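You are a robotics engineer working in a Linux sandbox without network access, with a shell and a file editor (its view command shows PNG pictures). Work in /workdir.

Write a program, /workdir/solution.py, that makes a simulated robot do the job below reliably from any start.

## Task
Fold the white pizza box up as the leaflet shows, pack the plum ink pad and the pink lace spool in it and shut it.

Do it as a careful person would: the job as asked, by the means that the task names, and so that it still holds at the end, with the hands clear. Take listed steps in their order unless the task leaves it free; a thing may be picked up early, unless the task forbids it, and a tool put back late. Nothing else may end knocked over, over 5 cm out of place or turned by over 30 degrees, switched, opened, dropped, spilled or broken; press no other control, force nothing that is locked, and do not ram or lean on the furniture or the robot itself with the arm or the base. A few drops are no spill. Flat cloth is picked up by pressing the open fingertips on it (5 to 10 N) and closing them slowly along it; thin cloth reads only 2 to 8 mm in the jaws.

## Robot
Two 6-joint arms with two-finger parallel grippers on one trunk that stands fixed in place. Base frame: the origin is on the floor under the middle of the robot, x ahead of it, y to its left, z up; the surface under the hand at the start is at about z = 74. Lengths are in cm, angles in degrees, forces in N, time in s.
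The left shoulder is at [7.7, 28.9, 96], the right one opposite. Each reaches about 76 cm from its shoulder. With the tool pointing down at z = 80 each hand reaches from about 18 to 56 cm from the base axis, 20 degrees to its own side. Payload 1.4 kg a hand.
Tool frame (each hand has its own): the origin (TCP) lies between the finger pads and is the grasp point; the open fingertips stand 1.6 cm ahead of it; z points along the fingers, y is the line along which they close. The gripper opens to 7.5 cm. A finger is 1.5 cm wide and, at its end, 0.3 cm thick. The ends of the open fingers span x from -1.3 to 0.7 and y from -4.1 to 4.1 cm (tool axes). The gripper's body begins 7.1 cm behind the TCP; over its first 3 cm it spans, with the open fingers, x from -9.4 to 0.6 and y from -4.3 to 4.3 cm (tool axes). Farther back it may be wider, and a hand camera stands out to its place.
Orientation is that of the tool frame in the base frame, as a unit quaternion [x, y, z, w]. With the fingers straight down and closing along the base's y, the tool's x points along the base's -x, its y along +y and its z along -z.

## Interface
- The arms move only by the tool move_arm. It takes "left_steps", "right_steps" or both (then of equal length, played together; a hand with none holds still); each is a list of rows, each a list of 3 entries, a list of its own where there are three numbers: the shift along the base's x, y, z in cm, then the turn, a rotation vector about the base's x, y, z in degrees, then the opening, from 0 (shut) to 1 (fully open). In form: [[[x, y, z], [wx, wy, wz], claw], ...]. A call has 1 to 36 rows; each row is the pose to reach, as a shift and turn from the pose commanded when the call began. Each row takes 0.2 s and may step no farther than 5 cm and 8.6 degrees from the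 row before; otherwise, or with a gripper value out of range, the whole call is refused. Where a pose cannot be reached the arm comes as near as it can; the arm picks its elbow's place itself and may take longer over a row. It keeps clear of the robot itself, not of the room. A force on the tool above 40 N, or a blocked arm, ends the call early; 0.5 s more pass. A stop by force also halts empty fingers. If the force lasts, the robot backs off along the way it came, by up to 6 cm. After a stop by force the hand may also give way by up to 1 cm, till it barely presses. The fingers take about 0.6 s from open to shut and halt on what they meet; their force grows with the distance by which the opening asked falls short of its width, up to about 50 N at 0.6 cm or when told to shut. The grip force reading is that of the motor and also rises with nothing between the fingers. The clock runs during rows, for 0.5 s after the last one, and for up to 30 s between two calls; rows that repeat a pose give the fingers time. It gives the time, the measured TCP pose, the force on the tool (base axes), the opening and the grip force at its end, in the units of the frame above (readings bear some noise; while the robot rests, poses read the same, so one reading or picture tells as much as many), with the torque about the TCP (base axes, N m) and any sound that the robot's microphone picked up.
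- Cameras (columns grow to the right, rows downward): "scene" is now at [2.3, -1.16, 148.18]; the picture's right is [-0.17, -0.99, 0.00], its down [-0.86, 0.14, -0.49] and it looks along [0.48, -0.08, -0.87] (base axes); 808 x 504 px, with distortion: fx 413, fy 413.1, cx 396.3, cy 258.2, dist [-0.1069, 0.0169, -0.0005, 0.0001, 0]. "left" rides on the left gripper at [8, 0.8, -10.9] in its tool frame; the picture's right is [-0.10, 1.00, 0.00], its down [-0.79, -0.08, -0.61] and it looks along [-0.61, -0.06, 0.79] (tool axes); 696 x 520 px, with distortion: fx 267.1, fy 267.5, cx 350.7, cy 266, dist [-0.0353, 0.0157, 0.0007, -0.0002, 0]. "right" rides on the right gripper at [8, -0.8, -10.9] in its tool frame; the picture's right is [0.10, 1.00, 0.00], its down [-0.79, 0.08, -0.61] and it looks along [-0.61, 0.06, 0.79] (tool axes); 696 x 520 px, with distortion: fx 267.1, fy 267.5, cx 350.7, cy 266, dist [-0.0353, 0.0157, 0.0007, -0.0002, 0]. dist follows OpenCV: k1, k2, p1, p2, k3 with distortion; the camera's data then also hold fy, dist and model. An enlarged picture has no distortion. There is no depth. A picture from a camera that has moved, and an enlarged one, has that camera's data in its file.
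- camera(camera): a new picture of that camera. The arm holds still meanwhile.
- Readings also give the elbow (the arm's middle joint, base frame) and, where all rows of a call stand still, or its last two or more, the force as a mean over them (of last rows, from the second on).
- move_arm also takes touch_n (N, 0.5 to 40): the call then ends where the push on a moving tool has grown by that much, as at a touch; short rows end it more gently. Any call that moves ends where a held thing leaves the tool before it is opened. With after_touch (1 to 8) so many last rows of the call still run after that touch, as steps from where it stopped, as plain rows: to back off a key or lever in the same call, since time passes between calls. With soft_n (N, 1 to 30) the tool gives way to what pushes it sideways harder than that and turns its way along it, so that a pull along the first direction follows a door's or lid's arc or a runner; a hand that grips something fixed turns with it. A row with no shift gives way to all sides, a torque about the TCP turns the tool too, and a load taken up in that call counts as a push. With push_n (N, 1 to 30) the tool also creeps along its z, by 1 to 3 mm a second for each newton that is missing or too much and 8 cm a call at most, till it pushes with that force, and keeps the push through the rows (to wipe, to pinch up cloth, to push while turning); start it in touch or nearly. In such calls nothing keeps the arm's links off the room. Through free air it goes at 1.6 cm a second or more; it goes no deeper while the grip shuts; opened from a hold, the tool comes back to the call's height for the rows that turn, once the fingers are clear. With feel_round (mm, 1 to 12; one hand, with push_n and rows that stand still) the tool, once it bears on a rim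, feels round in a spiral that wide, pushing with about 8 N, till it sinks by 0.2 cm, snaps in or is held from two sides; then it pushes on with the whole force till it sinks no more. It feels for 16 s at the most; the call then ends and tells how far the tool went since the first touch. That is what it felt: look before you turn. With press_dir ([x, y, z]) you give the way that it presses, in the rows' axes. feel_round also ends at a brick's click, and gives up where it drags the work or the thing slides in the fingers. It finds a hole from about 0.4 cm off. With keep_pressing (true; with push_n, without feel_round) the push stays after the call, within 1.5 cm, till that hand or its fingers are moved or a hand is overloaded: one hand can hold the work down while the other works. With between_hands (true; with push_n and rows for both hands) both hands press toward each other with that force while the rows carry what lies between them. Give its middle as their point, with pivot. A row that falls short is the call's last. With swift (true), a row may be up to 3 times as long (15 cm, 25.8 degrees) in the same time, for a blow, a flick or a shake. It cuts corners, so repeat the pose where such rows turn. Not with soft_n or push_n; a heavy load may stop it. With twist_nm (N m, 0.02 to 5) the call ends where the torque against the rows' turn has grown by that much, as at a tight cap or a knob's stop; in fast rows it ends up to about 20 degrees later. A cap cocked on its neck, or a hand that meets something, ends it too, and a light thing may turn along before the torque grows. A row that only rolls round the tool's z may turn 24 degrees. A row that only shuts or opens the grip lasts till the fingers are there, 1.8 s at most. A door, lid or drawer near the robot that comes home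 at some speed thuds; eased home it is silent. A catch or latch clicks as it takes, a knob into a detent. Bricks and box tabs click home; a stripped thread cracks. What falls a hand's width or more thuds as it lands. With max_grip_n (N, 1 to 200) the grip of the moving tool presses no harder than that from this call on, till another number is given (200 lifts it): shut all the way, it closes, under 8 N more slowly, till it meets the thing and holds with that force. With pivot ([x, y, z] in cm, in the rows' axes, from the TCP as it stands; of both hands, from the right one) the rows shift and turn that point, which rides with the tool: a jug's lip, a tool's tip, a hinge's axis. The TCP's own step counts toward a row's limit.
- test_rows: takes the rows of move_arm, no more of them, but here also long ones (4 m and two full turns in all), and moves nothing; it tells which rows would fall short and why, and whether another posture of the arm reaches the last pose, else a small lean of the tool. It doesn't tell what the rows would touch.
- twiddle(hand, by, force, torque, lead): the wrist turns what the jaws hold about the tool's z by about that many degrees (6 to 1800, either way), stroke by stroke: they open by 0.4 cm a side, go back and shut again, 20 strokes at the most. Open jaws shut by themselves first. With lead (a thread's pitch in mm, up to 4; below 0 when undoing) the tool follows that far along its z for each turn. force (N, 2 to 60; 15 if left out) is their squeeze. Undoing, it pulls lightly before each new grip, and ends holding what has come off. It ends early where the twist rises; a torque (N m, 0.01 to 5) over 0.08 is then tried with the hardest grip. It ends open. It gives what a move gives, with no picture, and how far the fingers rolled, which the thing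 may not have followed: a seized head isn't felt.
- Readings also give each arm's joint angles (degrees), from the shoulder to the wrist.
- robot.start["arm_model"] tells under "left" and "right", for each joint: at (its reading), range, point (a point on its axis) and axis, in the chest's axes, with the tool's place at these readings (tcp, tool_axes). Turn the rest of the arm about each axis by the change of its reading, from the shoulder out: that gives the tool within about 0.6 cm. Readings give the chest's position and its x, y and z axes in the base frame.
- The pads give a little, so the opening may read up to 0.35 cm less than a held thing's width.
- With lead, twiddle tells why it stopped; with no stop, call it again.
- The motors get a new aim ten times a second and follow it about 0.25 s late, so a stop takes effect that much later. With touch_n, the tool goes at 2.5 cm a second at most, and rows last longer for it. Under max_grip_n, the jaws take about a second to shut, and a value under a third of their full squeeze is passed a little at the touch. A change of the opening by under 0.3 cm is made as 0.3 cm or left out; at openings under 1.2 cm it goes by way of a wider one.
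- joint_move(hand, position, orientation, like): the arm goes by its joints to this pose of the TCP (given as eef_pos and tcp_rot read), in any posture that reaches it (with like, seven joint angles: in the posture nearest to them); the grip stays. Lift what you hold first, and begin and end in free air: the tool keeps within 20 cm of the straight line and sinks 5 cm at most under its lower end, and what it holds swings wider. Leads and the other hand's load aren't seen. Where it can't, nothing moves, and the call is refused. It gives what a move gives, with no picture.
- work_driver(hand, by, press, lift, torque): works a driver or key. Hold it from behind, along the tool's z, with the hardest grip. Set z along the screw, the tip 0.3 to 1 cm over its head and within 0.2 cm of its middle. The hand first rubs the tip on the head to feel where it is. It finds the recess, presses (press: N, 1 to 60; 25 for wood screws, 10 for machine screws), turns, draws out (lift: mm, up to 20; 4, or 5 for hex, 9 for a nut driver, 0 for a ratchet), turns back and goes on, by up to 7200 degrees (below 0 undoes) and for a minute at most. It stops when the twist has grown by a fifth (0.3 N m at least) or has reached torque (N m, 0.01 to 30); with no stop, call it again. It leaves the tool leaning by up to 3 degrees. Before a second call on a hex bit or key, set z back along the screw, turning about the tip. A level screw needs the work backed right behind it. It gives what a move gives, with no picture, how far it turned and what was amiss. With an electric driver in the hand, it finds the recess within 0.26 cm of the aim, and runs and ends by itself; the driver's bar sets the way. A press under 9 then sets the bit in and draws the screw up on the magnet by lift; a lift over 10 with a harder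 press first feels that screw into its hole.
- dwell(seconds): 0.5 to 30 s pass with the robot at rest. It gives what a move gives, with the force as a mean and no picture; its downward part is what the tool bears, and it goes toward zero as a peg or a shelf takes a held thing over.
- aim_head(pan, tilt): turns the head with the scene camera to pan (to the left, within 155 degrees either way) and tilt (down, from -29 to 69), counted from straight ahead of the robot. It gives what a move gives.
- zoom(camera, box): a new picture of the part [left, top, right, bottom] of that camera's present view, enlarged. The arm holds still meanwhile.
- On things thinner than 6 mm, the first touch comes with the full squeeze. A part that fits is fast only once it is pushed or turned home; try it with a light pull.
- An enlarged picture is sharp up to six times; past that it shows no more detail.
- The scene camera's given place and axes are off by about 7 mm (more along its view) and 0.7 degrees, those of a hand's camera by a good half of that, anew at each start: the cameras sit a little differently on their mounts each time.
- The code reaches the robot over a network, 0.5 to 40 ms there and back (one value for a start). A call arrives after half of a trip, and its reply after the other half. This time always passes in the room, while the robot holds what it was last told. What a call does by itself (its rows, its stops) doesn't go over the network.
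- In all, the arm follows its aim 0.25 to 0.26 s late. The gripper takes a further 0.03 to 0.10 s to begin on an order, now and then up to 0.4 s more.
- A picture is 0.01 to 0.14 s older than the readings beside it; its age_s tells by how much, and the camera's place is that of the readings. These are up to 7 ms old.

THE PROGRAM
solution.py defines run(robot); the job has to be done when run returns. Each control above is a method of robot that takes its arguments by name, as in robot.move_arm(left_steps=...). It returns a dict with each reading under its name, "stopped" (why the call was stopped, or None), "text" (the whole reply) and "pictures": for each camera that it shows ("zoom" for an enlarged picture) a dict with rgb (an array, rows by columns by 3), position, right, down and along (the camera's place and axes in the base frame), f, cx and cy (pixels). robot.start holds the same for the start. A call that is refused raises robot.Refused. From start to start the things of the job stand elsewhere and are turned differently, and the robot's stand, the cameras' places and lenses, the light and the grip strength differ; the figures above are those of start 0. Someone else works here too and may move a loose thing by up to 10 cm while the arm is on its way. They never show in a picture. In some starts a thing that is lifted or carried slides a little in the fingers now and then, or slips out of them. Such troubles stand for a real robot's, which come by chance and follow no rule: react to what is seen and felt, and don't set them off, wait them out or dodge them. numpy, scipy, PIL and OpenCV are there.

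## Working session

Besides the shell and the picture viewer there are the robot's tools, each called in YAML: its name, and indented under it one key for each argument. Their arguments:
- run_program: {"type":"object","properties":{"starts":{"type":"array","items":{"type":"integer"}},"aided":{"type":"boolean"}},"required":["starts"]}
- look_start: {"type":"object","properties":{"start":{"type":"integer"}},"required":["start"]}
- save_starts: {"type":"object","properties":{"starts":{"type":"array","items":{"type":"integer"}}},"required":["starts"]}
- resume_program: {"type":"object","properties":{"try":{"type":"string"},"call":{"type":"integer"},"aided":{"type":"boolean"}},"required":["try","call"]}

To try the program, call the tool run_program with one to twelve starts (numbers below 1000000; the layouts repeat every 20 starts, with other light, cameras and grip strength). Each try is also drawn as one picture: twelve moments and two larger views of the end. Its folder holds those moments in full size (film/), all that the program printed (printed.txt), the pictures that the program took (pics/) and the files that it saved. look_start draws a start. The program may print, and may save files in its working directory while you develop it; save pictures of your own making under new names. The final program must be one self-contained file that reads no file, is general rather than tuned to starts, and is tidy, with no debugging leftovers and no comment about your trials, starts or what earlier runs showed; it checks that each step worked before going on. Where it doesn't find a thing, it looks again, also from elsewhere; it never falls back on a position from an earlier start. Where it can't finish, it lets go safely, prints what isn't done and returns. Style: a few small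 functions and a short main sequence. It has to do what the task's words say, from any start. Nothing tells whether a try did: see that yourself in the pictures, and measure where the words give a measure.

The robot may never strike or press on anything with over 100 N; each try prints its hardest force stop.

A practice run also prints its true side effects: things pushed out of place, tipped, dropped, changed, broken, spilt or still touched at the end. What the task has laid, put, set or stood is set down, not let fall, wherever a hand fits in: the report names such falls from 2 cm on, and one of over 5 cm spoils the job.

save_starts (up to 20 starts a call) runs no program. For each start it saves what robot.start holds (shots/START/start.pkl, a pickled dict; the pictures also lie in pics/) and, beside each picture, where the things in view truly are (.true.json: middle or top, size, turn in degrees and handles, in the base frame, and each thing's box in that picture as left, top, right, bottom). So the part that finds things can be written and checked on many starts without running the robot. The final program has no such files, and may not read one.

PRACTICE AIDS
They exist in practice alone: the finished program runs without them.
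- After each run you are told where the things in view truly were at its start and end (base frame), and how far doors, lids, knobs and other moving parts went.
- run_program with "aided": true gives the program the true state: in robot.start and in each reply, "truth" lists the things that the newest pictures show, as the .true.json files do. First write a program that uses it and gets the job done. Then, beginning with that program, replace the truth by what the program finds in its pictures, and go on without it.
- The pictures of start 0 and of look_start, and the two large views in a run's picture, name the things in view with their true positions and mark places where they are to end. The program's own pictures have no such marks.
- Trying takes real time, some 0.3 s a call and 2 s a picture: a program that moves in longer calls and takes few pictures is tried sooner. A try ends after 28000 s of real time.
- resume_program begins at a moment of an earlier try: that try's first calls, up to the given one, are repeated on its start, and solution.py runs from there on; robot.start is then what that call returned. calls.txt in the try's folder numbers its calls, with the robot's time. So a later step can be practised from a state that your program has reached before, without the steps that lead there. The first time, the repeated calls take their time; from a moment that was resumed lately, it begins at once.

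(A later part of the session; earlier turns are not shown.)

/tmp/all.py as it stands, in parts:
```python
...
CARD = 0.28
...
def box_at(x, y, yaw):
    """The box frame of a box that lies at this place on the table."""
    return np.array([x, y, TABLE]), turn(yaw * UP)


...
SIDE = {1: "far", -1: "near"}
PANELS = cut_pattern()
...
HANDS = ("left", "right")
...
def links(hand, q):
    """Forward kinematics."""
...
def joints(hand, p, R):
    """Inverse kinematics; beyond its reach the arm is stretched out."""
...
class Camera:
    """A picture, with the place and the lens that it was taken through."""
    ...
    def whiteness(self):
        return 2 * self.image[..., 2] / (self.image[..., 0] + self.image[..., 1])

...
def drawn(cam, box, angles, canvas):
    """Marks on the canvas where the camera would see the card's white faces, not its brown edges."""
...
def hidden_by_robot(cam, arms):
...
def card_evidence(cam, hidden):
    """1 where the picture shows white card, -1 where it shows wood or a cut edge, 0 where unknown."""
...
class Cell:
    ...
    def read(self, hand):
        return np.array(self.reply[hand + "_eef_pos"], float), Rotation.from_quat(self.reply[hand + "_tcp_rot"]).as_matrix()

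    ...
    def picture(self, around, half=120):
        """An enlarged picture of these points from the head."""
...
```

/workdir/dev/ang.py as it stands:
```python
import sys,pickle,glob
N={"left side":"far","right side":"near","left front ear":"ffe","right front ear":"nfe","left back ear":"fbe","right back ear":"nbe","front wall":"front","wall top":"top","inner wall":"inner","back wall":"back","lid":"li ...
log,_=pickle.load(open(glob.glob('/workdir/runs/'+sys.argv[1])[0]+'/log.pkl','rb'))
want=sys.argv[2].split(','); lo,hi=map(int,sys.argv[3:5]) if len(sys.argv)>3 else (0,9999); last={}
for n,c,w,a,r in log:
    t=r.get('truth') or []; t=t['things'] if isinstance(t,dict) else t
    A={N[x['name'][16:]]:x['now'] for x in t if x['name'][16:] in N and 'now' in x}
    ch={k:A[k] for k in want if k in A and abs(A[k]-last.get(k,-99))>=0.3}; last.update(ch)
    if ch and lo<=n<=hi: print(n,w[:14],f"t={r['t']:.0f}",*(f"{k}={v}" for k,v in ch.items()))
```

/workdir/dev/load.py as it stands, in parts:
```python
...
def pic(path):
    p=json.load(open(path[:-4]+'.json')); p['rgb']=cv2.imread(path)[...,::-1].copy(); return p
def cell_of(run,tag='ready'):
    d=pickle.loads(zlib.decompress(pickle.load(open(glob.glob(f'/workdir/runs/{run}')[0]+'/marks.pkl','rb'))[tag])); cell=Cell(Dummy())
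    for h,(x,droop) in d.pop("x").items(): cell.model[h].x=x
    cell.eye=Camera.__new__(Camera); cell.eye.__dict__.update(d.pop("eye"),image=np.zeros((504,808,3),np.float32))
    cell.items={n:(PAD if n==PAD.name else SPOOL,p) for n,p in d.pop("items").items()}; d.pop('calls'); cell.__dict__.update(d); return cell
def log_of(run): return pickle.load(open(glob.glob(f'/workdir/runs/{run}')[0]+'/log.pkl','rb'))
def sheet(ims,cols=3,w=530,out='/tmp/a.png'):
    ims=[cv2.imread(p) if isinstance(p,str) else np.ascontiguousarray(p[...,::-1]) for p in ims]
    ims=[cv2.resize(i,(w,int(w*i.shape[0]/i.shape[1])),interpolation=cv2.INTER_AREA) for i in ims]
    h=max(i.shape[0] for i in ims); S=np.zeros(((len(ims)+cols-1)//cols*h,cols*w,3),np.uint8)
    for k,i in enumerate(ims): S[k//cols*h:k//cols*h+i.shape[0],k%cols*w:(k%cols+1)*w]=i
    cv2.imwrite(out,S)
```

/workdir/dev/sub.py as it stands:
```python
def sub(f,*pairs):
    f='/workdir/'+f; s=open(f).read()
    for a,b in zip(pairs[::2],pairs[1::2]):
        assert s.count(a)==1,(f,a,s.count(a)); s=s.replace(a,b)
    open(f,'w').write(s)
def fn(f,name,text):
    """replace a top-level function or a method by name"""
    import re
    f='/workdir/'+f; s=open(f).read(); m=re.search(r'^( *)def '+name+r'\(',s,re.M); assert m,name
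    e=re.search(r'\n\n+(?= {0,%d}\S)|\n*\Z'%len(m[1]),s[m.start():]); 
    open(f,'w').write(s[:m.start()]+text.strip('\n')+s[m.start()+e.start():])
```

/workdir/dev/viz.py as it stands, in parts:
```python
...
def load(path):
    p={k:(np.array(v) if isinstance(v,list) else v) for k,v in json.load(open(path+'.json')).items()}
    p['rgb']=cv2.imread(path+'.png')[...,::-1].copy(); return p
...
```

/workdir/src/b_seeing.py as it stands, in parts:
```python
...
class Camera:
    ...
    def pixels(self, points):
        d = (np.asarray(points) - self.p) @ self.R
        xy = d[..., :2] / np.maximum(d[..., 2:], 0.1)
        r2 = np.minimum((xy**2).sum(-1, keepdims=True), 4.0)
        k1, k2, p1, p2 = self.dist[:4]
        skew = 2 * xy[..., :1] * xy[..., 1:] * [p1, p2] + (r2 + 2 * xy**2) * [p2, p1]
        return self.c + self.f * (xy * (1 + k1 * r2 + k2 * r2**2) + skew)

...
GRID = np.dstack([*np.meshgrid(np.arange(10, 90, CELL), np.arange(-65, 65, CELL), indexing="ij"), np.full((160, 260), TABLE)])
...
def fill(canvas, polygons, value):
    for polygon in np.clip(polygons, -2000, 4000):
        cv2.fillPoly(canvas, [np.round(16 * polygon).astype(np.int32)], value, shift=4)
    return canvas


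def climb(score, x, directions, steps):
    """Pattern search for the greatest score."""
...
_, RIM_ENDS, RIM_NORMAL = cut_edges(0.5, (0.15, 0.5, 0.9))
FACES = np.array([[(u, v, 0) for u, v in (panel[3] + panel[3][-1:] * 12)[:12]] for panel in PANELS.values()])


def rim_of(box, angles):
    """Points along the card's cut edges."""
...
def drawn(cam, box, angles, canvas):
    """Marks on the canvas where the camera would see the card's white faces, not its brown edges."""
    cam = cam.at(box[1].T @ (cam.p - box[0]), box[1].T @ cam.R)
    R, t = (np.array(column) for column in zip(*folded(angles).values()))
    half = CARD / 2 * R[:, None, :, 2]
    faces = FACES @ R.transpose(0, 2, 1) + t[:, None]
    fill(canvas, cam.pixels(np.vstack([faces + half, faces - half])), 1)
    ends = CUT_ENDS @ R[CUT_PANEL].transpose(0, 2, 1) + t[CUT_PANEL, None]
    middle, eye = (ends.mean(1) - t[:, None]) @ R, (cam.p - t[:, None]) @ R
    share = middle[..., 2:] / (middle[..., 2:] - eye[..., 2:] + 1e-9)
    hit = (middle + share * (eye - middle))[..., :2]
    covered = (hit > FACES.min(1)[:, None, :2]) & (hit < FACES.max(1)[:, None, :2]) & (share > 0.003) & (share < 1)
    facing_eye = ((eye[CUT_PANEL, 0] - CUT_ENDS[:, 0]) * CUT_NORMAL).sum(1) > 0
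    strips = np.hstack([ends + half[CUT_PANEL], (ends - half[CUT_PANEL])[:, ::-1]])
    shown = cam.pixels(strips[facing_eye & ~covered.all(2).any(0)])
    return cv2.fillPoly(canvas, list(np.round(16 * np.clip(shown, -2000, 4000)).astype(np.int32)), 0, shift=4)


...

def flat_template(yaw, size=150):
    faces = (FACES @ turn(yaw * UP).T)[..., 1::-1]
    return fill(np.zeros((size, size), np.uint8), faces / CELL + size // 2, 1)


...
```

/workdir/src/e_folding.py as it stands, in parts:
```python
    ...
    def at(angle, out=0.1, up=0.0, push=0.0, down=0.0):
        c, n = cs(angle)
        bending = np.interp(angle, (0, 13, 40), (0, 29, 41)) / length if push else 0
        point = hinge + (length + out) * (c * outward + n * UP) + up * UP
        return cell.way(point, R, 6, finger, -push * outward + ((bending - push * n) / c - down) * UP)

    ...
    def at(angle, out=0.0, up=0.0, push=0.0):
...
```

```bash
cd /workdir; grep -v "hold_down\|park\|stop_hold" runs/074_start22/trace.txt | cut -c1-150 | sed -n '1,200p' | grep -n "" | sed -n '1,200p' | grep -v "drag\|touch" | cut -d: -f2- | head -60
```

```text
#147 look [38.1 8.1 -11.2] [-0.4 0.6 -0.2] fit 0.99
#154 raise_side L[14.58 0.68 5.06]|7 w0.0 [38.7 7.7 -11. 0. ]
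#155 raise_side L[13.44 0.7 2.62]|2 w0.0 [38.7 7.7 -11. 0. ] far=22
#156 raise_side L[8.81 0.86 3.84]|18 w7.5 [38.6 7.7 -11. 0. ] far=146 ffe=-23 fbe=-23
#158 raise_side L[13.52 0.71 11.25]|3 w5.7 [38.6 7.7 -11. 0. ] far=93 ffe=-36 fbe=-36
#163 look [38.2 8.1 -11.2] [-0.4 0.5 -0.2] fit 0.99 far=93 ffe=-36/-36 fbe=-39
== stand the far side up #145-163 at [38. 8. -11.] far=93
MARK stand the far side up 163
#165 look [38.2 8.1 -11.2] [-0.4 0.5 -0.2] fit 0.99
#178 look [39.1 6.9 -9.9] [-0.4 0.5 0.1] fit 0.99
#180 look [39.1 6.9 -9.9] [-0.4 0.5 0.1] fit 0.99
#188 raise_side R[-14.81 -0.72 4.65]|2 w0.0 [39.5 6.4 -10. 0. ]
#189 raise_side R[-13.42 -0.81 2.16]|7 w0.0 [39.5 6.4 -10. 0. ]
#190 raise_side R[-9.01 -0.99 3.7 ]|23 w7.4 [39.7 6.4 -10. 0. ] near=146 nfe=-24 nbe=-24
#192 raise_side R[-13.62 -0.72 11.35]|3 w5.6 [39.6 6.4 -10. 0. ] near=91 nfe=-30 nbe=-30
#197 look [39.2 6.9 -10.1] [-0.4 0.5 -0.1] fit 0.97 near=90/91 nfe=120/-30 nbe=-30
== stand the near side up #163-197 at [39. 7. -10.] near=90/91
MARK stand the near side up 197
#199 look [39.2 6.9 -10.1] [-0.4 0.5 -0.1] fit 0.96
#205 fold_ear L[10.28 12.01 4.37]|2 w6.9 [39.6 6.4 -10. 0. ]
#206 fold_ear L[8.6 12.52 3.96]|4 w3.9 [39.6 6.4 -10. 0. ] ffe=-19
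#207 fold_ear L[5.95 3.31 4.07]|3 w0.3 [39.6 6.4 -10. 0. ] far=91 ffe=148
#208 fold_ear L[6.27 3.08 4. ]|7 w0.3 [39.6 6.4 -10. 0. ] ffe=152
#210 fold_ear L[3.42 7.32 9.7 ]|2 w2.5 [39.6 6.4 -10. 0. ] ffe=90
#215 look [39.3 6.9 -10.1] [-0.3 0.5 -0.1] fit 0.97 far=93 ffe=90/90
== fold the far front ear in #197-215 at [39. 7. -10.] ffe=90/90
MARK fold the far front ear in 215
#217 look [39.3 6.9 -10.1] [-0.3 0.5 -0.1] fit 0.96
#223 fold_ear L[-7.64 6.1 6.22]|5 w7.2 [39.4 6.5 -9. 0. ] near=79 nfe=-25
#223 fold_ear STOP stopped in row 17 (left hand): the force on the tool passed its limit at 41 N (the readings are from after the []
Stopped: stopped in row 17 (left hand): the force on the tool passed 
#224 withdraw R[-0.06 -19.42 13.76]|3 w2.0 [39.4 6.5 -9. 0. ]
#227 withdraw L[-6.81 6.09 13.91]|2 w7.5 [39.4 6.5 -9. 0. ]
#230 look [39.1 7. -9.7] [-0.3 0.5 -0.7] fit 0.96 nfe=119/-25
#232 look [39. 7. -9.7] [-0.4 0.5 -0.7] fit 0.95
#238 fold_ear L[-6.12 6.17 3.94]|2 w7.0 [39.4 6.5 -9. 0. ]
#239 fold_ear L[-4.87 5.58 3.78]|5 w3.1 [39.4 6.5 -9. 0. ]
#240 fold_ear L[-6.78 3.92 3.78]|2 w0.0 [39.4 6.5 -9. 0. ]
#242 fold_ear L[-4.21 7.42 9.61]|2 w2.5 [39.4 6.5 -9. 0. ]
#247 look [39. 7.1 -9.7] [-0.4 0.6 -0.7] fit 0.98 near=79/80 nfe=117/-25
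#249 look [39. 7. -9.7] [-0.4 0.5 -0.7] fit 0.98
#255 fold_ear L[-6.8 6.07 4.45]|2 w6.9 [39.4 6.6 -9. 0. ]
#256 fold_ear L[-4.75 5.57 3.82]|3 w3.9 [39.4 6.6 -9. 0. ]
#257 fold_ear L[-6.85 3.79 3.8 ]|6 w0.0 [39.4 6.6 -9. 0. ]
#259 fold_ear L[-4.3 7.37 9.65]|2 w2.5 [39.4 6.6 -9. 0. ]
#264 look [39. 7.1 -9.7] [-0.4 0.5 -0.7] fit 0.98 near=78/79 nfe=116/-25
#266 look [39. 7.1 -9.7] [-0.4 0.5 -0.7] fit 0.98
#272 fold_ear L[-6.92 6.21 4.5 ]|2 w7.0 [39.4 6.6 -9. 0. ]
#273 fold_ear L[-4.72 5.78 3.79]|4 w3.4 [39.4 6.6 -9. 0. ]
#274 fold_ear L[-6.93 3.76 3.76]|3 w0.0 [39.4 6.6 -9. 0. ]
#276 fold_ear L[-4.22 7.35 9.6 ]|2 w2.5 [39.4 6.6 -9. 0. ]
#281 look [39. 7.1 -9.5] [-0.4 0.5 -0.5] fit 0.98 near=78/79 nfe=119/-25
== fold the near front ear in #215-281 at [39. 7. -9.] nfe=119/-25
ENDED: fold the near front ear in
calls 281 real 420s
```

View /workdir/runs/074_start22/film.png

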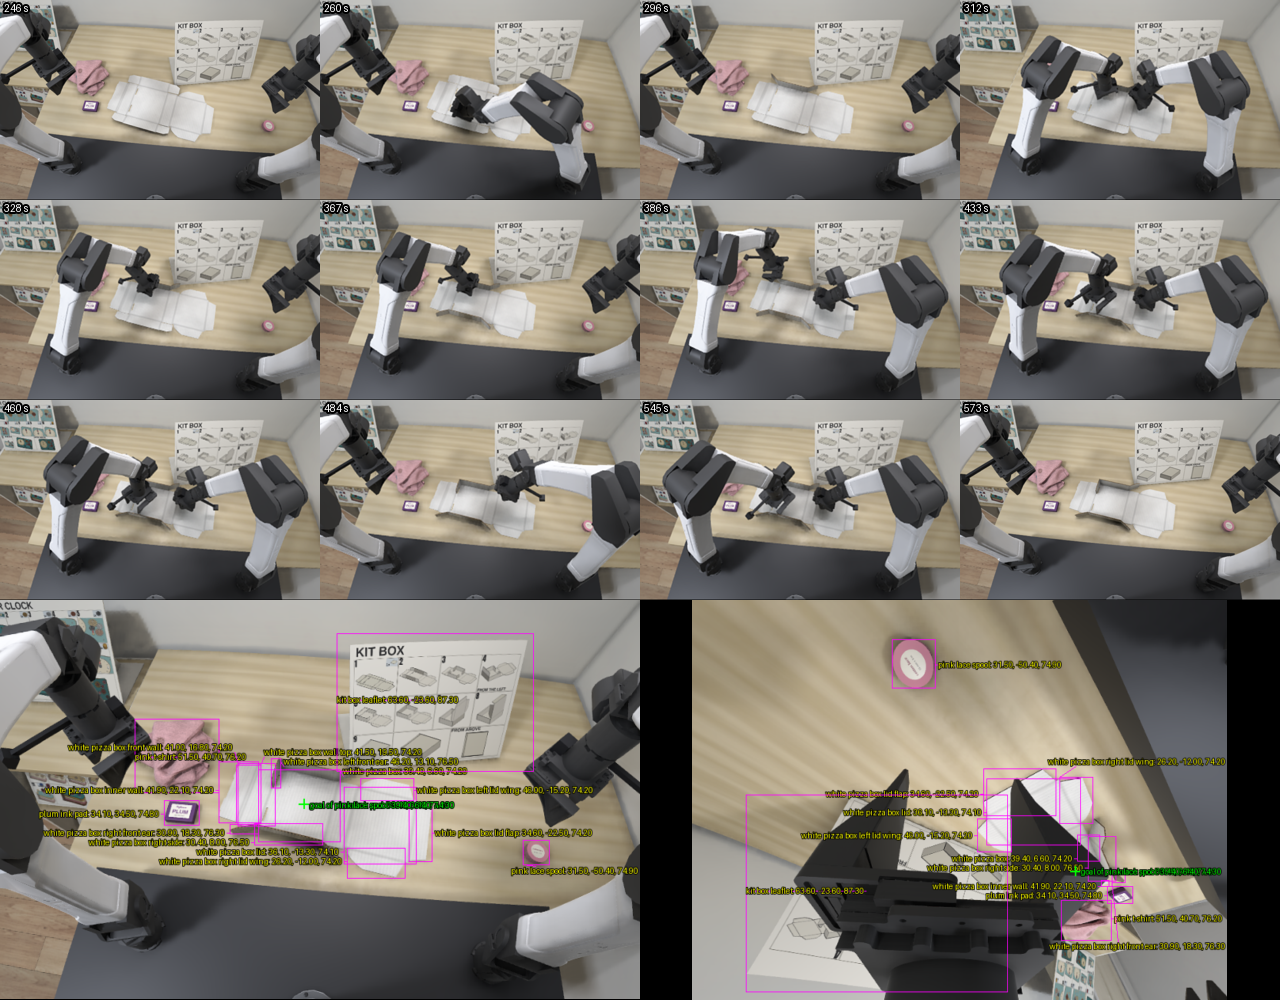

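```bash
cd /workdir; cat >> dev/load.py <<'E'
def look_data(run,n):
    """camera, evidence, cell args of the look that ended at call n"""
    log,looks=log_of(run); d=glob.glob(f'/workdir/runs/{run}')[0]
    k,p,R,args,out=[l for l in looks if l[0]==n][-1]
    i=[j for j,l in enumerate(looks) if l[0]==n][-1]
    zs=sorted(glob.glob(d+'/pics/*zoom.png')); allz=[x[0] for x in log if x[1]=='zoom']
    cam=Camera(pic(zs[allz.index(n)])).at(p,R)
    r=[x[4] for x in log if x[0]==n][0]
    arms=[links(h,joints(h,np.array(r[h+'_eef_pos']),Rotation.from_quat(r[h+'_tcp_rot']).as_matrix())) for h in HANDS]
    return cam,card_evidence(cam,hidden_by_robot(cam,arms)),args,out,r
def overlay(cam,ev,place,angles):
    im=np.clip(cam.image,0,255).astype(np.uint8); m=drawn(cam,box_at(*place),angles,np.zeros(ev.shape,np.uint8))
    e=np.dstack([(127+120*ev).astype(np.uint8)]*3); cv2.drawContours(e,cv2.findContours(m,cv2.RETR_LIST,cv2.CHAIN_APPROX_NONE)[0],-1,(255,0,0),1)
    return im,e
E
cat > /tmp/t9.py <<'E'
exec(open('/workdir/dev/load.py').read())
cam,ev,(place,angles,free),out,r=look_data('074*',197)
print(out)
sheet(overlay(cam,ev,out[0],{**angles,**out[1],'near front ear':-30}),2,800)
E
ls runs/074*/pics | head -5; python3 /tmp/t9.py
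```

```text
181_zoom.json
181_zoom.png
183_zoom.json
183_zoom.png
202_zoom.json
(array([ 39.24,   6.87, -10.15]), {'near': np.float64(89.8), 'near front ear': np.float64(119.9), 'near back ear': np.float64(-30.2)}, np.float32(0.966881))
```

View /tmp/a.png

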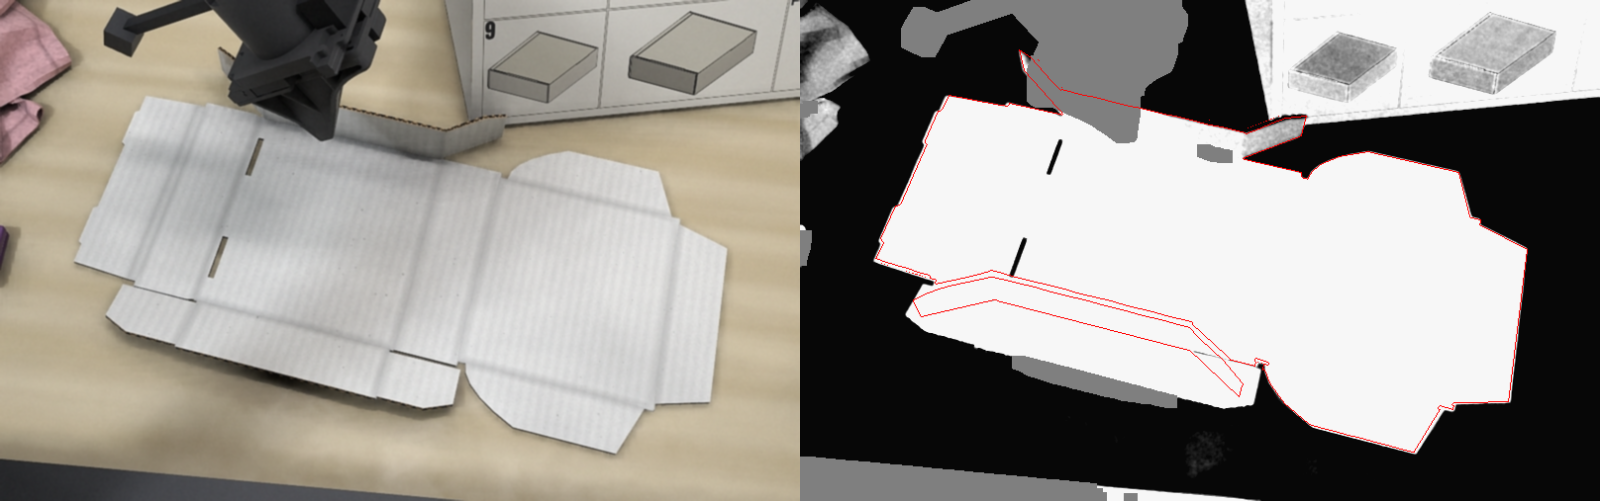

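```bash
cd /workdir; ls runs/074*/pics | grep png | tr '\n' ' '; python3 - <<'E'
import pickle
log,_=pickle.load(open('/workdir/runs/074_start22/log.pkl','rb'))
print([x[0] for x in log if x[1]=='zoom'])
E
cat runs/074*/pics/181_zoom.json; sed -n '1,3p;146,149p' runs/074*/calls.txt | cut -c1-150
```

```text
181_zoom.png 183_zoom.png 202_zoom.png 204_zoom.png 218_zoom.png 220_zoom.png 240_zoom.png 242_zoom.png 260_zoom.png 262_zoom.png 276_zoom.png 278_zoom.png 295_zoom.png 297_zoom.png 313_zoom.png 315_zoom.png 331_zoom.png [147, 163, 165, 178, 180, 197, 199, 215, 217, 230, 232, 247, 249, 264, 266, 281]
{"position": [2.06, 0.58, 147.89], "right": [0.0861, -0.9963, 0.0], "down": [-0.8875, -0.0767, -0.4544], "along": [0.4527, 0.0391, -0.8908], "f": 1026.4, "cx": 379.2, "cy": 218.4, "age_s": 0.02}1 3.8 s move_arm
2 5.1 s aim_head
3 5.1 s camera
146 251.1 s move_arm
147 251.1 s zoom
148 252.6 s move_arm
149 253.7 s move_arm
```

```bash
cd /workdir; python3 - <<'E'
exec(open('/workdir/dev/sub.py').read())
sub('dev/load.py',"zs[allz.index(n)]","zs[len(zs)-len(allz)+allz.index(n)]","zs=sorted(glob.glob(d+'/pics/*zoom.png'))","zs=sorted(glob.glob(d+'/pics/*zoom.png'),key=lambda s:int(s.split('/')[-1].split('_')[0]))")
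E
python3 /tmp/t9.py
```

```text
(array([ 39.24,   6.87, -10.15]), {'near': np.float64(89.8), 'near front ear': np.float64(119.9), 'near back ear': np.float64(-30.2)}, np.float32(0.966881))
```

View /tmp/a.png

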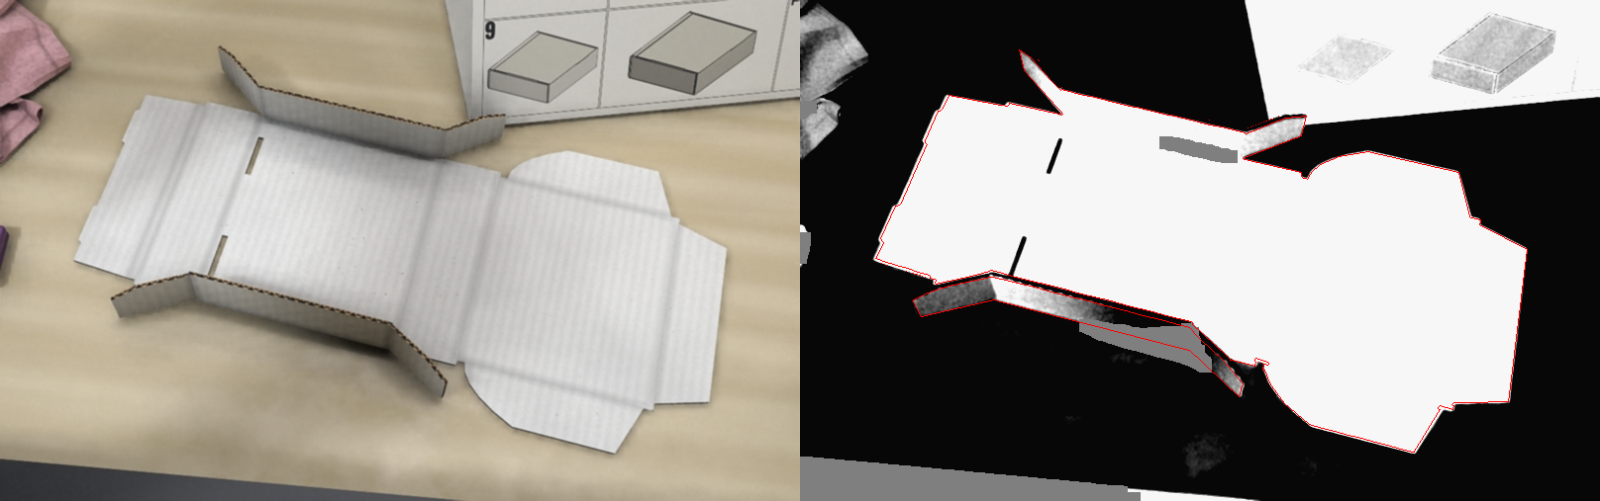

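```bash
cd /workdir; cat > /tmp/t9.py <<'E'
exec(open('/workdir/dev/load.py').read())
ims=[]
for run,n in (('074*',197),('071*',438)):
    cam,ev,(place,angles,free),out,r=look_data(run,n)
    b=cam.image[...,2]; top=cv2.morphologyEx(b,cv2.MORPH_CLOSE,np.ones((9,9)))
    E=1-b/top
    red=cam.image[...,0]/b; rh=cv2.morphologyEx(red,cv2.MORPH_TOPHAT,np.ones((9,9)))
    w=cam.whiteness()
    ims+=[np.dstack([np.clip(x,0,255).astype(np.uint8)]*3) for x in (E*500,rh*500,(w-0.6)*600)]
sheet(ims,3,530)
E
python3 /tmp/t9.py
```

```text
(no output)
```

View /tmp/a.png

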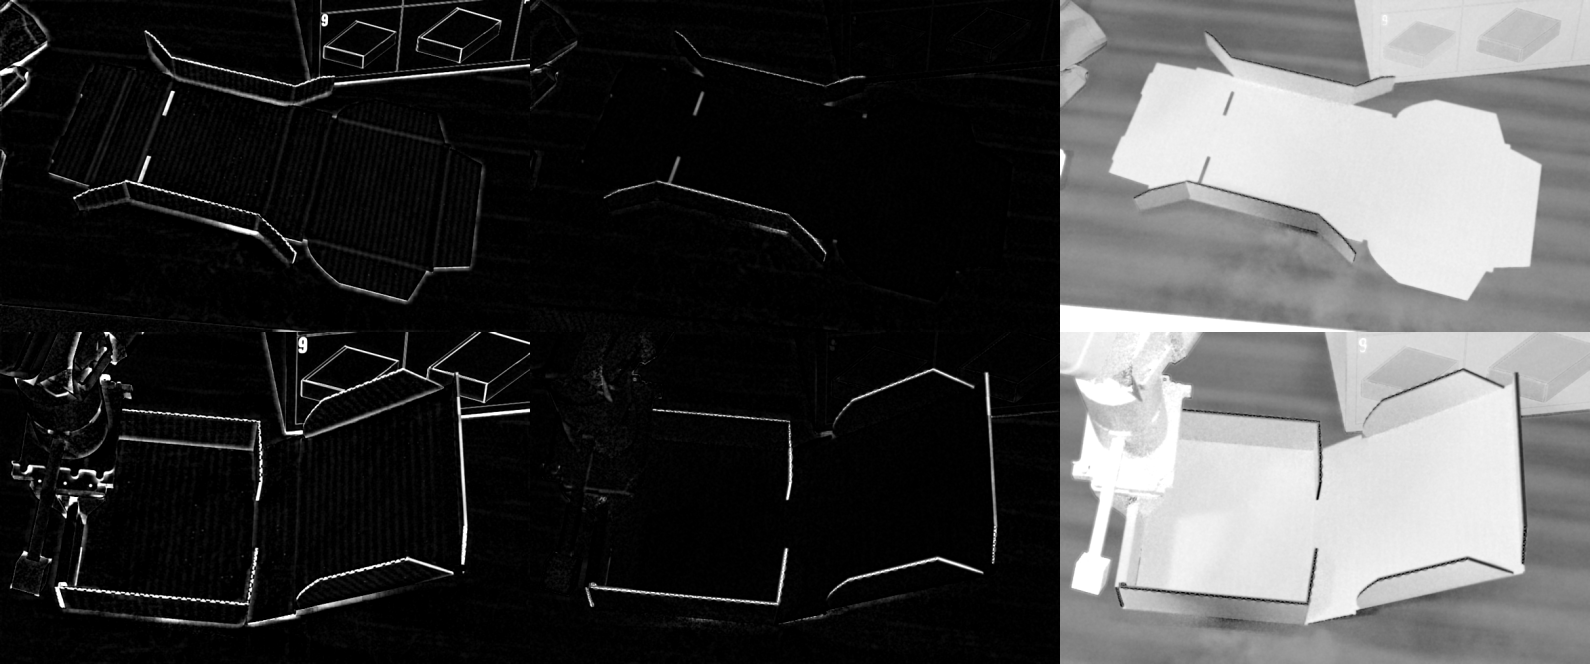

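```bash
cd /workdir; python3 - <<'E'
exec(open('/workdir/dev/sub.py').read())
sub('src/b_seeing.py',
'''    """Marks on the canvas where the camera would see the card's white faces, not its brown edges."""''','''    """Marks on the canvas where the camera would see the card's white faces (1) and its brown cut edges (2)."""''',
'''.astype(np.int32)), 0, shift=4)''','''.astype(np.int32)), 2, shift=4)''',
'''def flat_template(''','''def edge_evidence(cam):
    """Near 1 on thin brown lines, such as the card's cut edges."""
    lines = cv2.morphologyEx(cam.image[..., 0] / (cam.image[..., 2] + 8), cv2.MORPH_TOPHAT, np.ones((9, 9)))
    return cv2.GaussianBlur(np.clip((lines - 0.05) / 0.2, 0, 1), (0, 0), 1.2)


def flat_template(''')
fn('src/b_seeing.py','fit_box','''
def fit_box(cam, faces, backdrop, place, angles, free):
    """Shifts the box and bends its free creases till its drawing agrees best with the picture."""
    def drawing(x, canvas):
        return drawn(cam, box_at(*x[:3]), {**angles, **dict(zip(free, x[3:]))}, canvas)

    def score(x):
        marks = drawing(x, backdrop.copy())
        return sum(cv2.mean(image, mask)[0] * cv2.countNonZero(mask) for image, mask in ((faces, marks & 1), (edges, marks & 2))) - abs(x - guess)[3:].sum()

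    x = guess = np.r_[place, [angles[name] for name in free]]
    edges = 6 * edge_evidence(cam) * (faces != 0) + np.minimum(faces, 0).astype(np.float32) * 0
    axes, lowest = np.eye(len(x)), np.array([-75 if "ear" in name else -8 for name in free])
    shifts = [axes[0], axes[1], 4 * axes[2], 4 * axes[2] - 0.45 * axes[0]]
    bends = list(axes[3:]) + [axes[3 + i] - axes[3 + j] for i, a in enumerate(free) for j, b in enumerate(free) if PANELS[b][0] == a]
    x, _ = climb(score, x, shifts, (2, 0.7, 0.25))
    for _ in range(2):
        for bend in bends:
            trials = x + np.outer(np.arange(-150, 151, 3), bend)
            x = max([x, *(trial for trial in trials if (lowest < trial[3:]).all() and trial[3:].max() < 125)], key=score)
        x, _ = climb(score, x, shifts + [10 * bend for bend in bends], (0.3, 0.12, 0.05))
    covered = faces[drawing(x, np.zeros_like(backdrop)) == 1]
    return x[:3], dict(zip(free, x[3:])), covered.sum() / (abs(covered).sum() + 1)
''')
sub('src/b_seeing.py',' + np.minimum(faces, 0).astype(np.float32) * 0','')
sub('dev/load.py',"m=drawn(cam,box_at(*place),angles,np.zeros(ev.shape,np.uint8))","m=drawn(cam,box_at(*place),angles,np.zeros(ev.shape,np.uint8))&1")
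E
cat > dev/evalfit.py <<'E'
"""evalfit.py thresh run...: refit all looks that have free creases, compare with truth"""
exec(open('/workdir/dev/load.py').read())
from collections import defaultdict
NAMES = {"left side": "far", "right side": "near", "left front ear": "far front ear", "right front ear": "near front ear", "left back ear": "far back ear", "right back ear": "near back ear", "front wall": "front", "wall top": "top", "inner wall": "inner", "back wall": "back", "lid": "lid", "lid flap": "flap", "left lid wing": "far wing", "right lid wing": "near wing"}
err=defaultdict(list); T=[]; dp=[]
for run in sys.argv[2:]:
    log,looks=log_of(run); marks=pickle.load(open(glob.glob(f'/workdir/runs/{run}')[0]+'/marks.pkl','rb'))
    obst=cell_of(run,list(marks)[-1]).obstacles if marks else np.zeros(GRID.shape[:2],np.uint8)
    seen={}; at={}
    for n,c,w,a,r in log:
        t=r.get('truth') or []; t=t['things'] if isinstance(t,dict) else t
        for x in t:
            if x['name'][16:] in NAMES and 'now' in x: seen[NAMES[x['name'][16:]]]=(x['now'],n)
            if x['name']=='white pizza box' and 'centre' in x: seen['place']=np.array([*x['centre'][:2],(x['yaw']+360)%360-180])
        at[n]=dict(seen)
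    for l in looks:
        if not l[3][2]: continue
        n=l[0]; cam,ev,(place,angles,free),out,r=look_data(run,n)
        rows, columns = np.array([(20, 90), (20, 170), (80, 90), (80, 170)]).T
        lift = cv2.getPerspectiveTransform(np.float32([columns, rows]).T.copy(), np.float32(cam.pixels(GRID[rows, columns])))
        t=time.time(); new=fit_box(cam,ev,cv2.warpPerspective(obst, lift, cam.image.shape[1::-1]),place,angles,free); T.append(time.time()-t)
        if 'place' in at[n]: dp.append((out[0]-at[n]['place'],new[0]-at[n]['place']))
        for k in free:
            if k in at[n] and n-at[n][k][1]<7:
                e=(out[1][k]-at[n][k][0],new[1][k]-at[n][k][0]); err[k].append(e)
                if abs(e[1])>float(sys.argv[1]): print(run,n,k,f'true {at[n][k][0]:.0f} old {out[1][k]:.0f} new {new[1][k]:.0f} fit {new[2]:.2f}')
for k,e in err.items(): e=np.array(e); print(k.ljust(15),len(e),'median',np.median(e,0).round(1),'max',abs(e).max(0).round(1))
print('time',np.mean(T).round(1),np.max(T).round(1),'place',np.mean(dp,0).ravel(),np.std(dp,0).ravel())
E
python3 dev/evalfit.py 5 '061*' '066*' '067*' '071*' '073*' '074*'
```

```text
066* 342 top true 4 old 35 new 35 fit 0.97
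066* 358 top true 6 old 29 new 26 fit 0.96
066* 358 front true 40 old 46 new 48 fit 0.96
066* 390 top true 21 old 16 new 6 fit 0.96
066* 390 inner true 79 old 85 new 107 fit 0.96
066* 426 top true 27 old 16 new -9 fit 0.95
066* 426 inner true 56 old 82 new 98 fit 0.95
066* 458 front true 31 old 18 new 18 fit 0.97
066* 458 top true 27 old 23 new 3 fit 0.97
066* 458 inner true 56 old 77 new 98 fit 0.97
066* 491 front true 31 old 23 new 16 fit 0.97
066* 491 top true 27 old 10 new 0 fit 0.97
066* 491 inner true 55 old 83 new 102 fit 0.97
067* 341 top true -0 old 14 new 16 fit 0.97
067* 365 inner true 35 old 122 new 7 fit 0.96
067* 365 front true 39 old 29 new 52 fit 0.96
067* 365 top true 33 old 99 new 40 fit 0.96
067* 399 top true 35 old 7 new 16 fit 0.97
067* 399 inner true 67 old 92 new 85 fit 0.97
071* 406 lid true 0 old -2 new 7 fit 0.97
071* 420 lid true -0 old -4 new -6 fit 0.98
071* 431 lid true -0 old -2 new -6 fit 0.95
074* 230 near front ear true -25 old 119 new 117 fit 0.96
074* 247 near front ear true -25 old 117 new 116 fit 0.98
074* 264 near front ear true -25 old 116 new 114 fit 0.98
074* 281 near front ear true -25 old 119 new 117 fit 0.98
near            16 median [-1.1 -0.8] max [5.1 4.7]
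far             14 median [ 0.7 -0.1] max [4.1 5. ]
far front ear   4 median [-0.2 -0.2] max [1.3 1.6]
far back ear    3 median [-1.5 -1.8] max [2.6 2.5]
near front ear  7 median [142.5 139.6] max [150.2 142.2]
near back ear   3 median [0.1 0.7] max [8.7 1.3]
front           12 median [-1.9 -1.8] max [12.8 14.6]
top             9 median [ -4.1 -14.9] max [65.9 36.3]
inner           6 median [25.5 34.6] max [86.4 46.6]
back            7 median [ 2.  -0.2] max [4.1 3.9]
lid             7 median [-2.7 -2. ] max [3.8 7.3]
near wing       1 median [-1.5  0.7] max [1.5 0.7]
far wing        1 median [ 0.  -0.2] max [0.  0.2]
flap            1 median [3.  2.7] max [3.  2.7]
time 1.2 3.0 place [-0.38  0.44 -0.09 -0.39  0.48 -0.07] [0.11 0.16 0.38 0.12 0.1  0.33]
```

```bash
cd /workdir; cat > /tmp/t9.py <<'E'
exec(open('/workdir/dev/load.py').read())
cam,ev,(place,angles,free),out,r=look_data('074*',247)
E=edge_evidence(cam)
for a in (-31,-28,-25,-22,-19,0,30,60,90,105,111,117,123):
    m=drawn(cam,box_at(*out[0]),{**angles,**out[1],'near':79.5,'near front ear':a},np.zeros(ev.shape,np.uint8))
    print(a,ev[m==1].sum().round(),(6*E[m==2].sum()).round(),end=' | ')
im,e=overlay(cam,ev,out[0],{**angles,**out[1],'near':79.5,'near front ear':-25})
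sheet([im[200:400,60:380],e[200:400,60:380],np.dstack([(E*255).astype(np.uint8)]*3)[200:400,60:380]],3,520)
E
python3 /tmp/t9.py
```

```text
-31 152494.0 6115.0 | -28 152516.0 6423.0 | -25 152533.0 6379.0 | -22 152535.0 5999.0 | -19 152568.0 5851.0 | 0 153248.0 5794.0 | 30 153294.0 5789.0 | 60 153269.0 5788.0 | 90 153266.0 5788.0 | 105 153283.0 5787.0 | 111 153318.0 5866.0 | 117 153394.0 6007.0 | 123 153363.0 5955.0 | 
```

View /tmp/a.png

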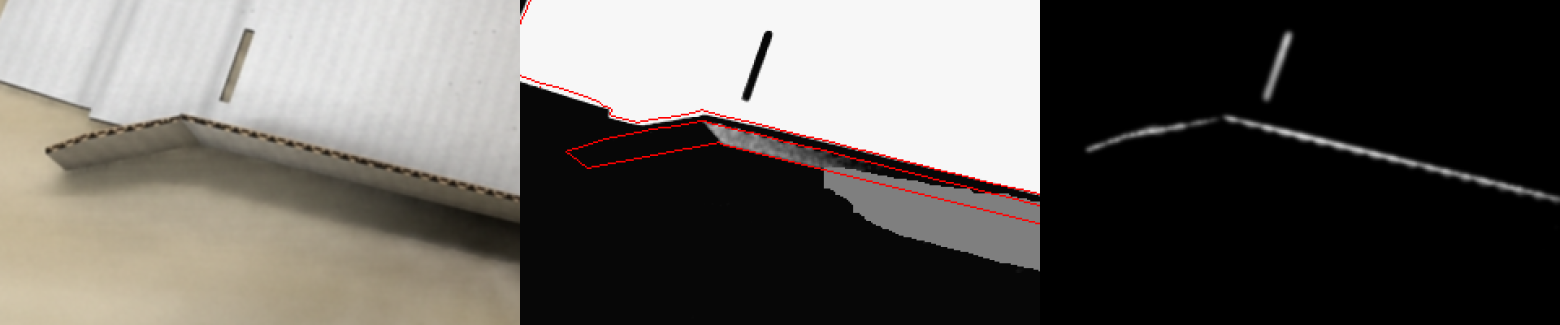

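```bash
cd /workdir; python3 - <<'E'
exec(open('/workdir/dev/sub.py').read())
sub('src/b_seeing.py',
'''where the camera would see the card's white faces (1) and its brown cut edges (2)."""''','''where the camera would see level faces of the card (1), steep ones (2) and cut edges (4)."""''',
'''    fill(canvas, cam.pixels(np.vstack([faces + half, faces - half])), 1)
''','''    steep = R[:, 2, 2] * np.sign(((cam.p - t) * R[:, :, 2]).sum(1)) < 0.4
    for mark, panels in ((2, steep), (1, ~steep)):
        fill(canvas, cam.pixels(np.vstack([(faces + half)[panels], (faces - half)[panels]])), mark)
''',
'''    shown = cam.pixels(strips[facing_eye & ~covered.all(2).any(0)])''','''    shown = cam.pixels(np.vstack([strips[facing_eye & ~covered.all(2).any(0)], SLOTS]))''',
'''.astype(np.int32)), 2, shift=4)''','''.astype(np.int32)), 4, shift=4)''',
'''for panel in PANELS.values()])

''','''for panel in PANELS.values()])
SLOTS = np.array([[(s * u, v, CARD) for u, v in ((3, 7), (6.5, 7), (6.5, 7.5), (3, 7.5))] for s in SIDE])

''',
'''        return sum(cv2.mean(image, mask)[0] * cv2.countNonZero(mask) for image, mask in ((faces, marks & 1), (edges, marks & 2))) - abs(x - guess)[3:].sum()
''','''        agreement = sum(cv2.mean(image, marks & mark)[0] * cv2.countNonZero(marks & mark) for mark, image in gains.items())
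        return agreement - 3 * np.minimum(abs(x - guess)[3:], 40).sum()
''',
'''    edges = 6 * edge_evidence(cam) * (faces != 0)
''','''    gains = {1: faces, 2: np.maximum(faces, -0.15), 4: 9 * edge_evidence(cam) * (faces != 0)}   # steep faces take on the table's colour
''')
sub('dev/load.py',"np.zeros(ev.shape,np.uint8))&1","np.zeros(ev.shape,np.uint8))&3")
E
python3 dev/evalfit.py 5 '061*' '066*' '067*' '071*' '073*' '074*' | grep -v "06[67].* \(top\|inner\)"
```

```text
061* 145 far true 20 old 24 new 26 fit 1.00
066* 358 front true 40 old 46 new 54 fit 0.97
066* 390 front true 52 old 52 new 43 fit 0.96
066* 390 far true 87 old 89 new 98 fit 0.96
066* 390 near true 87 old 85 new 76 fit 0.96
066* 426 front true 31 old 20 new 21 fit 0.92
066* 426 far true 85 old 89 new 76 fit 0.92
066* 426 near true 82 old 77 new 89 fit 0.92
066* 458 front true 31 old 18 new 16 fit 0.97
066* 491 front true 31 old 23 new 17 fit 0.97
066* 491 near true 80 old 77 new 75 fit 0.97
067* 365 front true 39 old 29 new 51 fit 0.97
071* 406 lid true 0 old -2 new 7 fit 0.97
071* 420 lid true -0 old -4 new -6 fit 0.98
074* 230 near front ear true -25 old 119 new -40 fit 0.97
near            16 median [-1.1 -0.7] max [ 5.1 11.5]
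far             14 median [ 0.7 -0.3] max [ 4.1 10.9]
far front ear   4 median [-0.2 -0.2] max [1.3 1.2]
far back ear    3 median [-1.5 -0.6] max [2.6 1.5]
near front ear  7 median [142.5   0.3] max [150.2  14.7]
near back ear   3 median [0.1 0.7] max [8.7 1.5]
front           12 median [-1.9 -1.3] max [12.8 14.6]
top             9 median [-4.1  3.5] max [65.9 29.7]
inner           6 median [25.5 29.8] max [86.4 42.8]
back            7 median [ 2.  -1.2] max [4.1 3.9]
lid             7 median [-2.7 -3. ] max [3.8 7.3]
near wing       1 median [-1.5  0.7] max [1.5 0.7]
far wing        1 median [ 0.  -0.2] max [0.  0.2]
flap            1 median [3.  1.2] max [3.  1.2]
time 1.7 3.2 place [-0.38  0.44 -0.09 -0.38  0.5  -0.06] [0.11 0.16 0.38 0.22 0.13 0.37]
```

```bash
cd /workdir; cat > /tmp/t9.py <<'E'
exec(open('/workdir/dev/load.py').read())
ims=[]
for run,n in (('066*',390),('071*',406)):
    cam,ev,(place,angles,free),out,r=look_data(run,n)
    new=fit_box(cam,ev,np.zeros(ev.shape,np.uint8),place,angles,free); print(place,out,new,sep='\n')
    im=np.clip(cam.image,0,255).astype(np.uint8); m=drawn(cam,box_at(*new[0]),{**angles,**new[1]},np.zeros(ev.shape,np.uint8))
    for k,c in ((1,(255,0,0)),(2,(0,0,255)),(4,(0,200,0))): cv2.drawContours(im,cv2.findContours(m&k,cv2.RETR_LIST,cv2.CHAIN_APPROX_NONE)[0],-1,c,1)
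    ims.append(im)
sheet(ims,2,800)
E
python3 /tmp/t9.py
```

```text
[36.16  2.48 -4.  ]
(array([36.16,  4.03, -1.96]), {'front': np.float64(52.2), 'top': np.float64(15.899999999999999), 'inner': np.float64(85.49999999999999), 'far': np.float64(89.00000000000001), 'near': np.float64(84.69999999999999)}, np.float32(0.9734006))
(array([37.01,  3.9 , -3.  ]), {'front': np.float64(43.2), 'top': np.float64(24.1), 'inner': np.float64(96.4), 'far': np.float64(98.2), 'near': np.float64(75.7)}, np.float32(0.9567363))
[35.99  2.79 -5.  ]
(array([36.1 ,  2.38, -5.52]), {'back': np.float64(44.900000000000006), 'lid': np.float64(-1.7999999999999998)}, np.float32(0.9702119))
(array([36.18,  2.97, -4.6 ]), {'back': np.float64(40.2), 'lid': np.float64(-0.3000000000000005)}, np.float32(0.984563))
```

View /tmp/a.png

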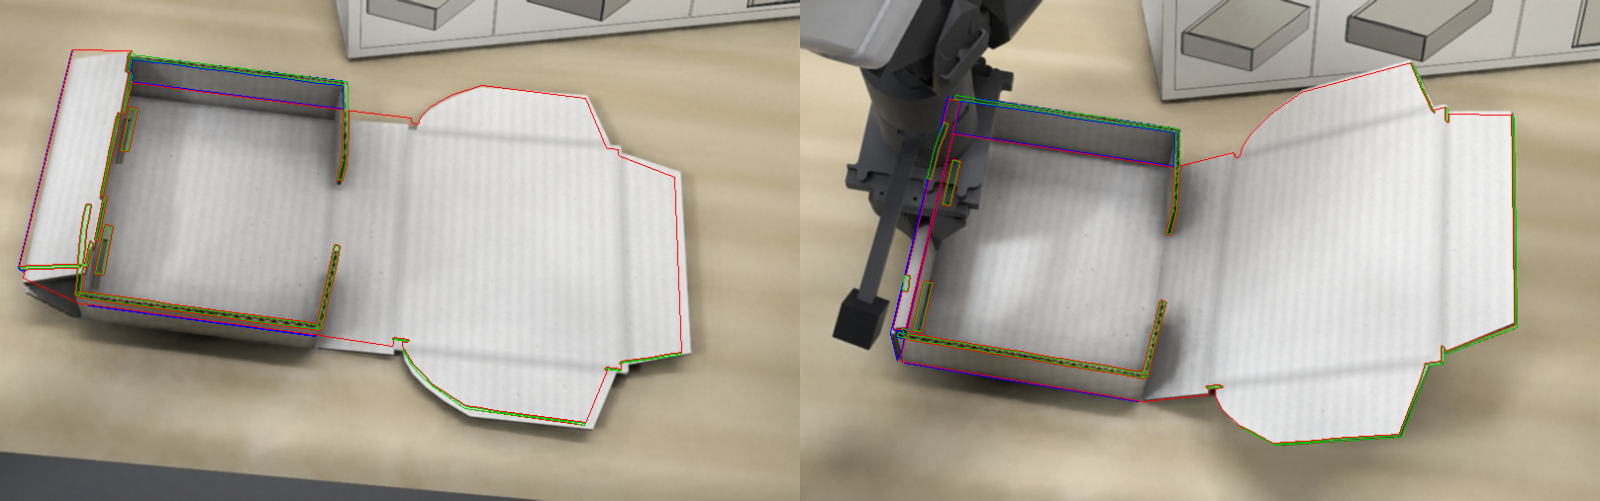

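```bash
cd /workdir; python3 - <<'E'
exec(open('/workdir/dev/sub.py').read())
sub('src/b_seeing.py',
'''    gains = {1: faces, 2: np.maximum(faces, -0.15), 4: 9 * edge_evidence(cam) * (faces != 0)}   # steep faces take on the table's colour
''','''    gains = {1: faces, 2: np.maximum(faces, -0.15)}   # steep faces take on the table's colour
    edges = edge_evidence(cam) * (faces != 0)
''',
'''    for _ in range(2):
        for bend in bends:''','''    for weight in (0, 4, 9):
        gains[4] = weight * edges
        for bend in bends:''')
E
python3 dev/evalfit.py 5 '061*' '066*' '067*' '071*' '073*' '074*' | grep -v "06[67].* \(top\|inner\)"
```

```text
061* 145 far true 20 old 24 new 26 fit 1.00
066* 390 front true 52 old 52 new 39 fit 0.97
066* 390 far true 87 old 89 new 100 fit 0.97
066* 390 near true 87 old 85 new 74 fit 0.97
066* 426 front true 31 old 20 new 25 fit 0.98
066* 458 front true 31 old 18 new 19 fit 0.98
067* 365 front true 39 old 29 new 48 fit 0.97
071* 417 back true 40 old 44 new 45 fit 0.96
071* 417 lid true -0 old -4 new -6 fit 0.96
074* 230 near front ear true -25 old 119 new -43 fit 0.97
near            16 median [-1.1 -1. ] max [ 5.1 13.5]
far             14 median [ 0.7 -0.2] max [ 4.1 12.6]
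far front ear   4 median [-0.2  0. ] max [1.3 1.2]
far back ear    3 median [-1.5 -0.6] max [2.6 2. ]
near front ear  7 median [142.5  -0.3] max [150.2  18.2]
near back ear   3 median [0.1 0.5] max [8.7 1.2]
front           12 median [-1.9 -1.3] max [12.8 12.7]
top             9 median [-4.1 12. ] max [65.9 44.5]
inner           6 median [25.5 26.8] max [86.4 43.2]
back            7 median [2.  1.1] max [4.1 5.3]
lid             7 median [-2.7 -2.7] max [3.8 5.5]
near wing       1 median [-1.5 -1.3] max [1.5 1.3]
far wing        1 median [ 0.  -0.5] max [0.  0.5]
flap            1 median [ 3.  -1.6] max [3.  1.6]
time 2.5 4.7 place [-0.38  0.44 -0.09 -0.35  0.46 -0.17] [0.11 0.16 0.38 0.2  0.16 0.36]
```

```bash
cd /workdir; python3 dev/ang.py '066*' lid,back,flap,nw,fw | tail -5; python3 - <<'E'
import pickle
log,_=pickle.load(open('/workdir/runs/066_start22/log.pkl','rb'))
for n,c,w,a,r in log:
    if n in (358,385,390,426):
        t=r['truth']; t=t['things'] if isinstance(t,dict) else t
        print(n,[x for x in t if x['name']=='white pizza box'])
E
```

```text
314 fold_ear t=611 back=0.6
316 fold_ear t=622 back=0.2
385 roll_front t=751 back=29.9
386 park<stop_hold t=754 lid=-1.3 back=5.9
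411 roll_front t=802 lid=-1.6
358 [{'name': 'white pizza box', 'centre': [36.7, 2.0, 74.2], 'size': [17.3, 15.8, 0.3], 'yaw': 176.0, 'tilt': 0, 'foot_top_z': [74.0, 74.3]}]
385 [{'name': 'white pizza box', 'centre': [36.9, 3.4, 78.1], 'size': [17.3, 15.8, 0.3], 'yaw': 177.0, 'tilt': 30, 'foot_top_z': [74.0, 82.1]}]
390 [{'name': 'white pizza box', 'centre': [36.4, 3.6, 74.1], 'size': [17.3, 15.8, 0.3], 'yaw': 178.0, 'tilt': 0, 'foot_top_z': [74.0, 74.3]}]
426 [{'name': 'white pizza box', 'centre': [36.4, 3.3, 74.1], 'size': [17.3, 15.8, 0.3], 'yaw': 177.0, 'tilt': 0, 'foot_top_z': [74.0, 74.3]}]
```

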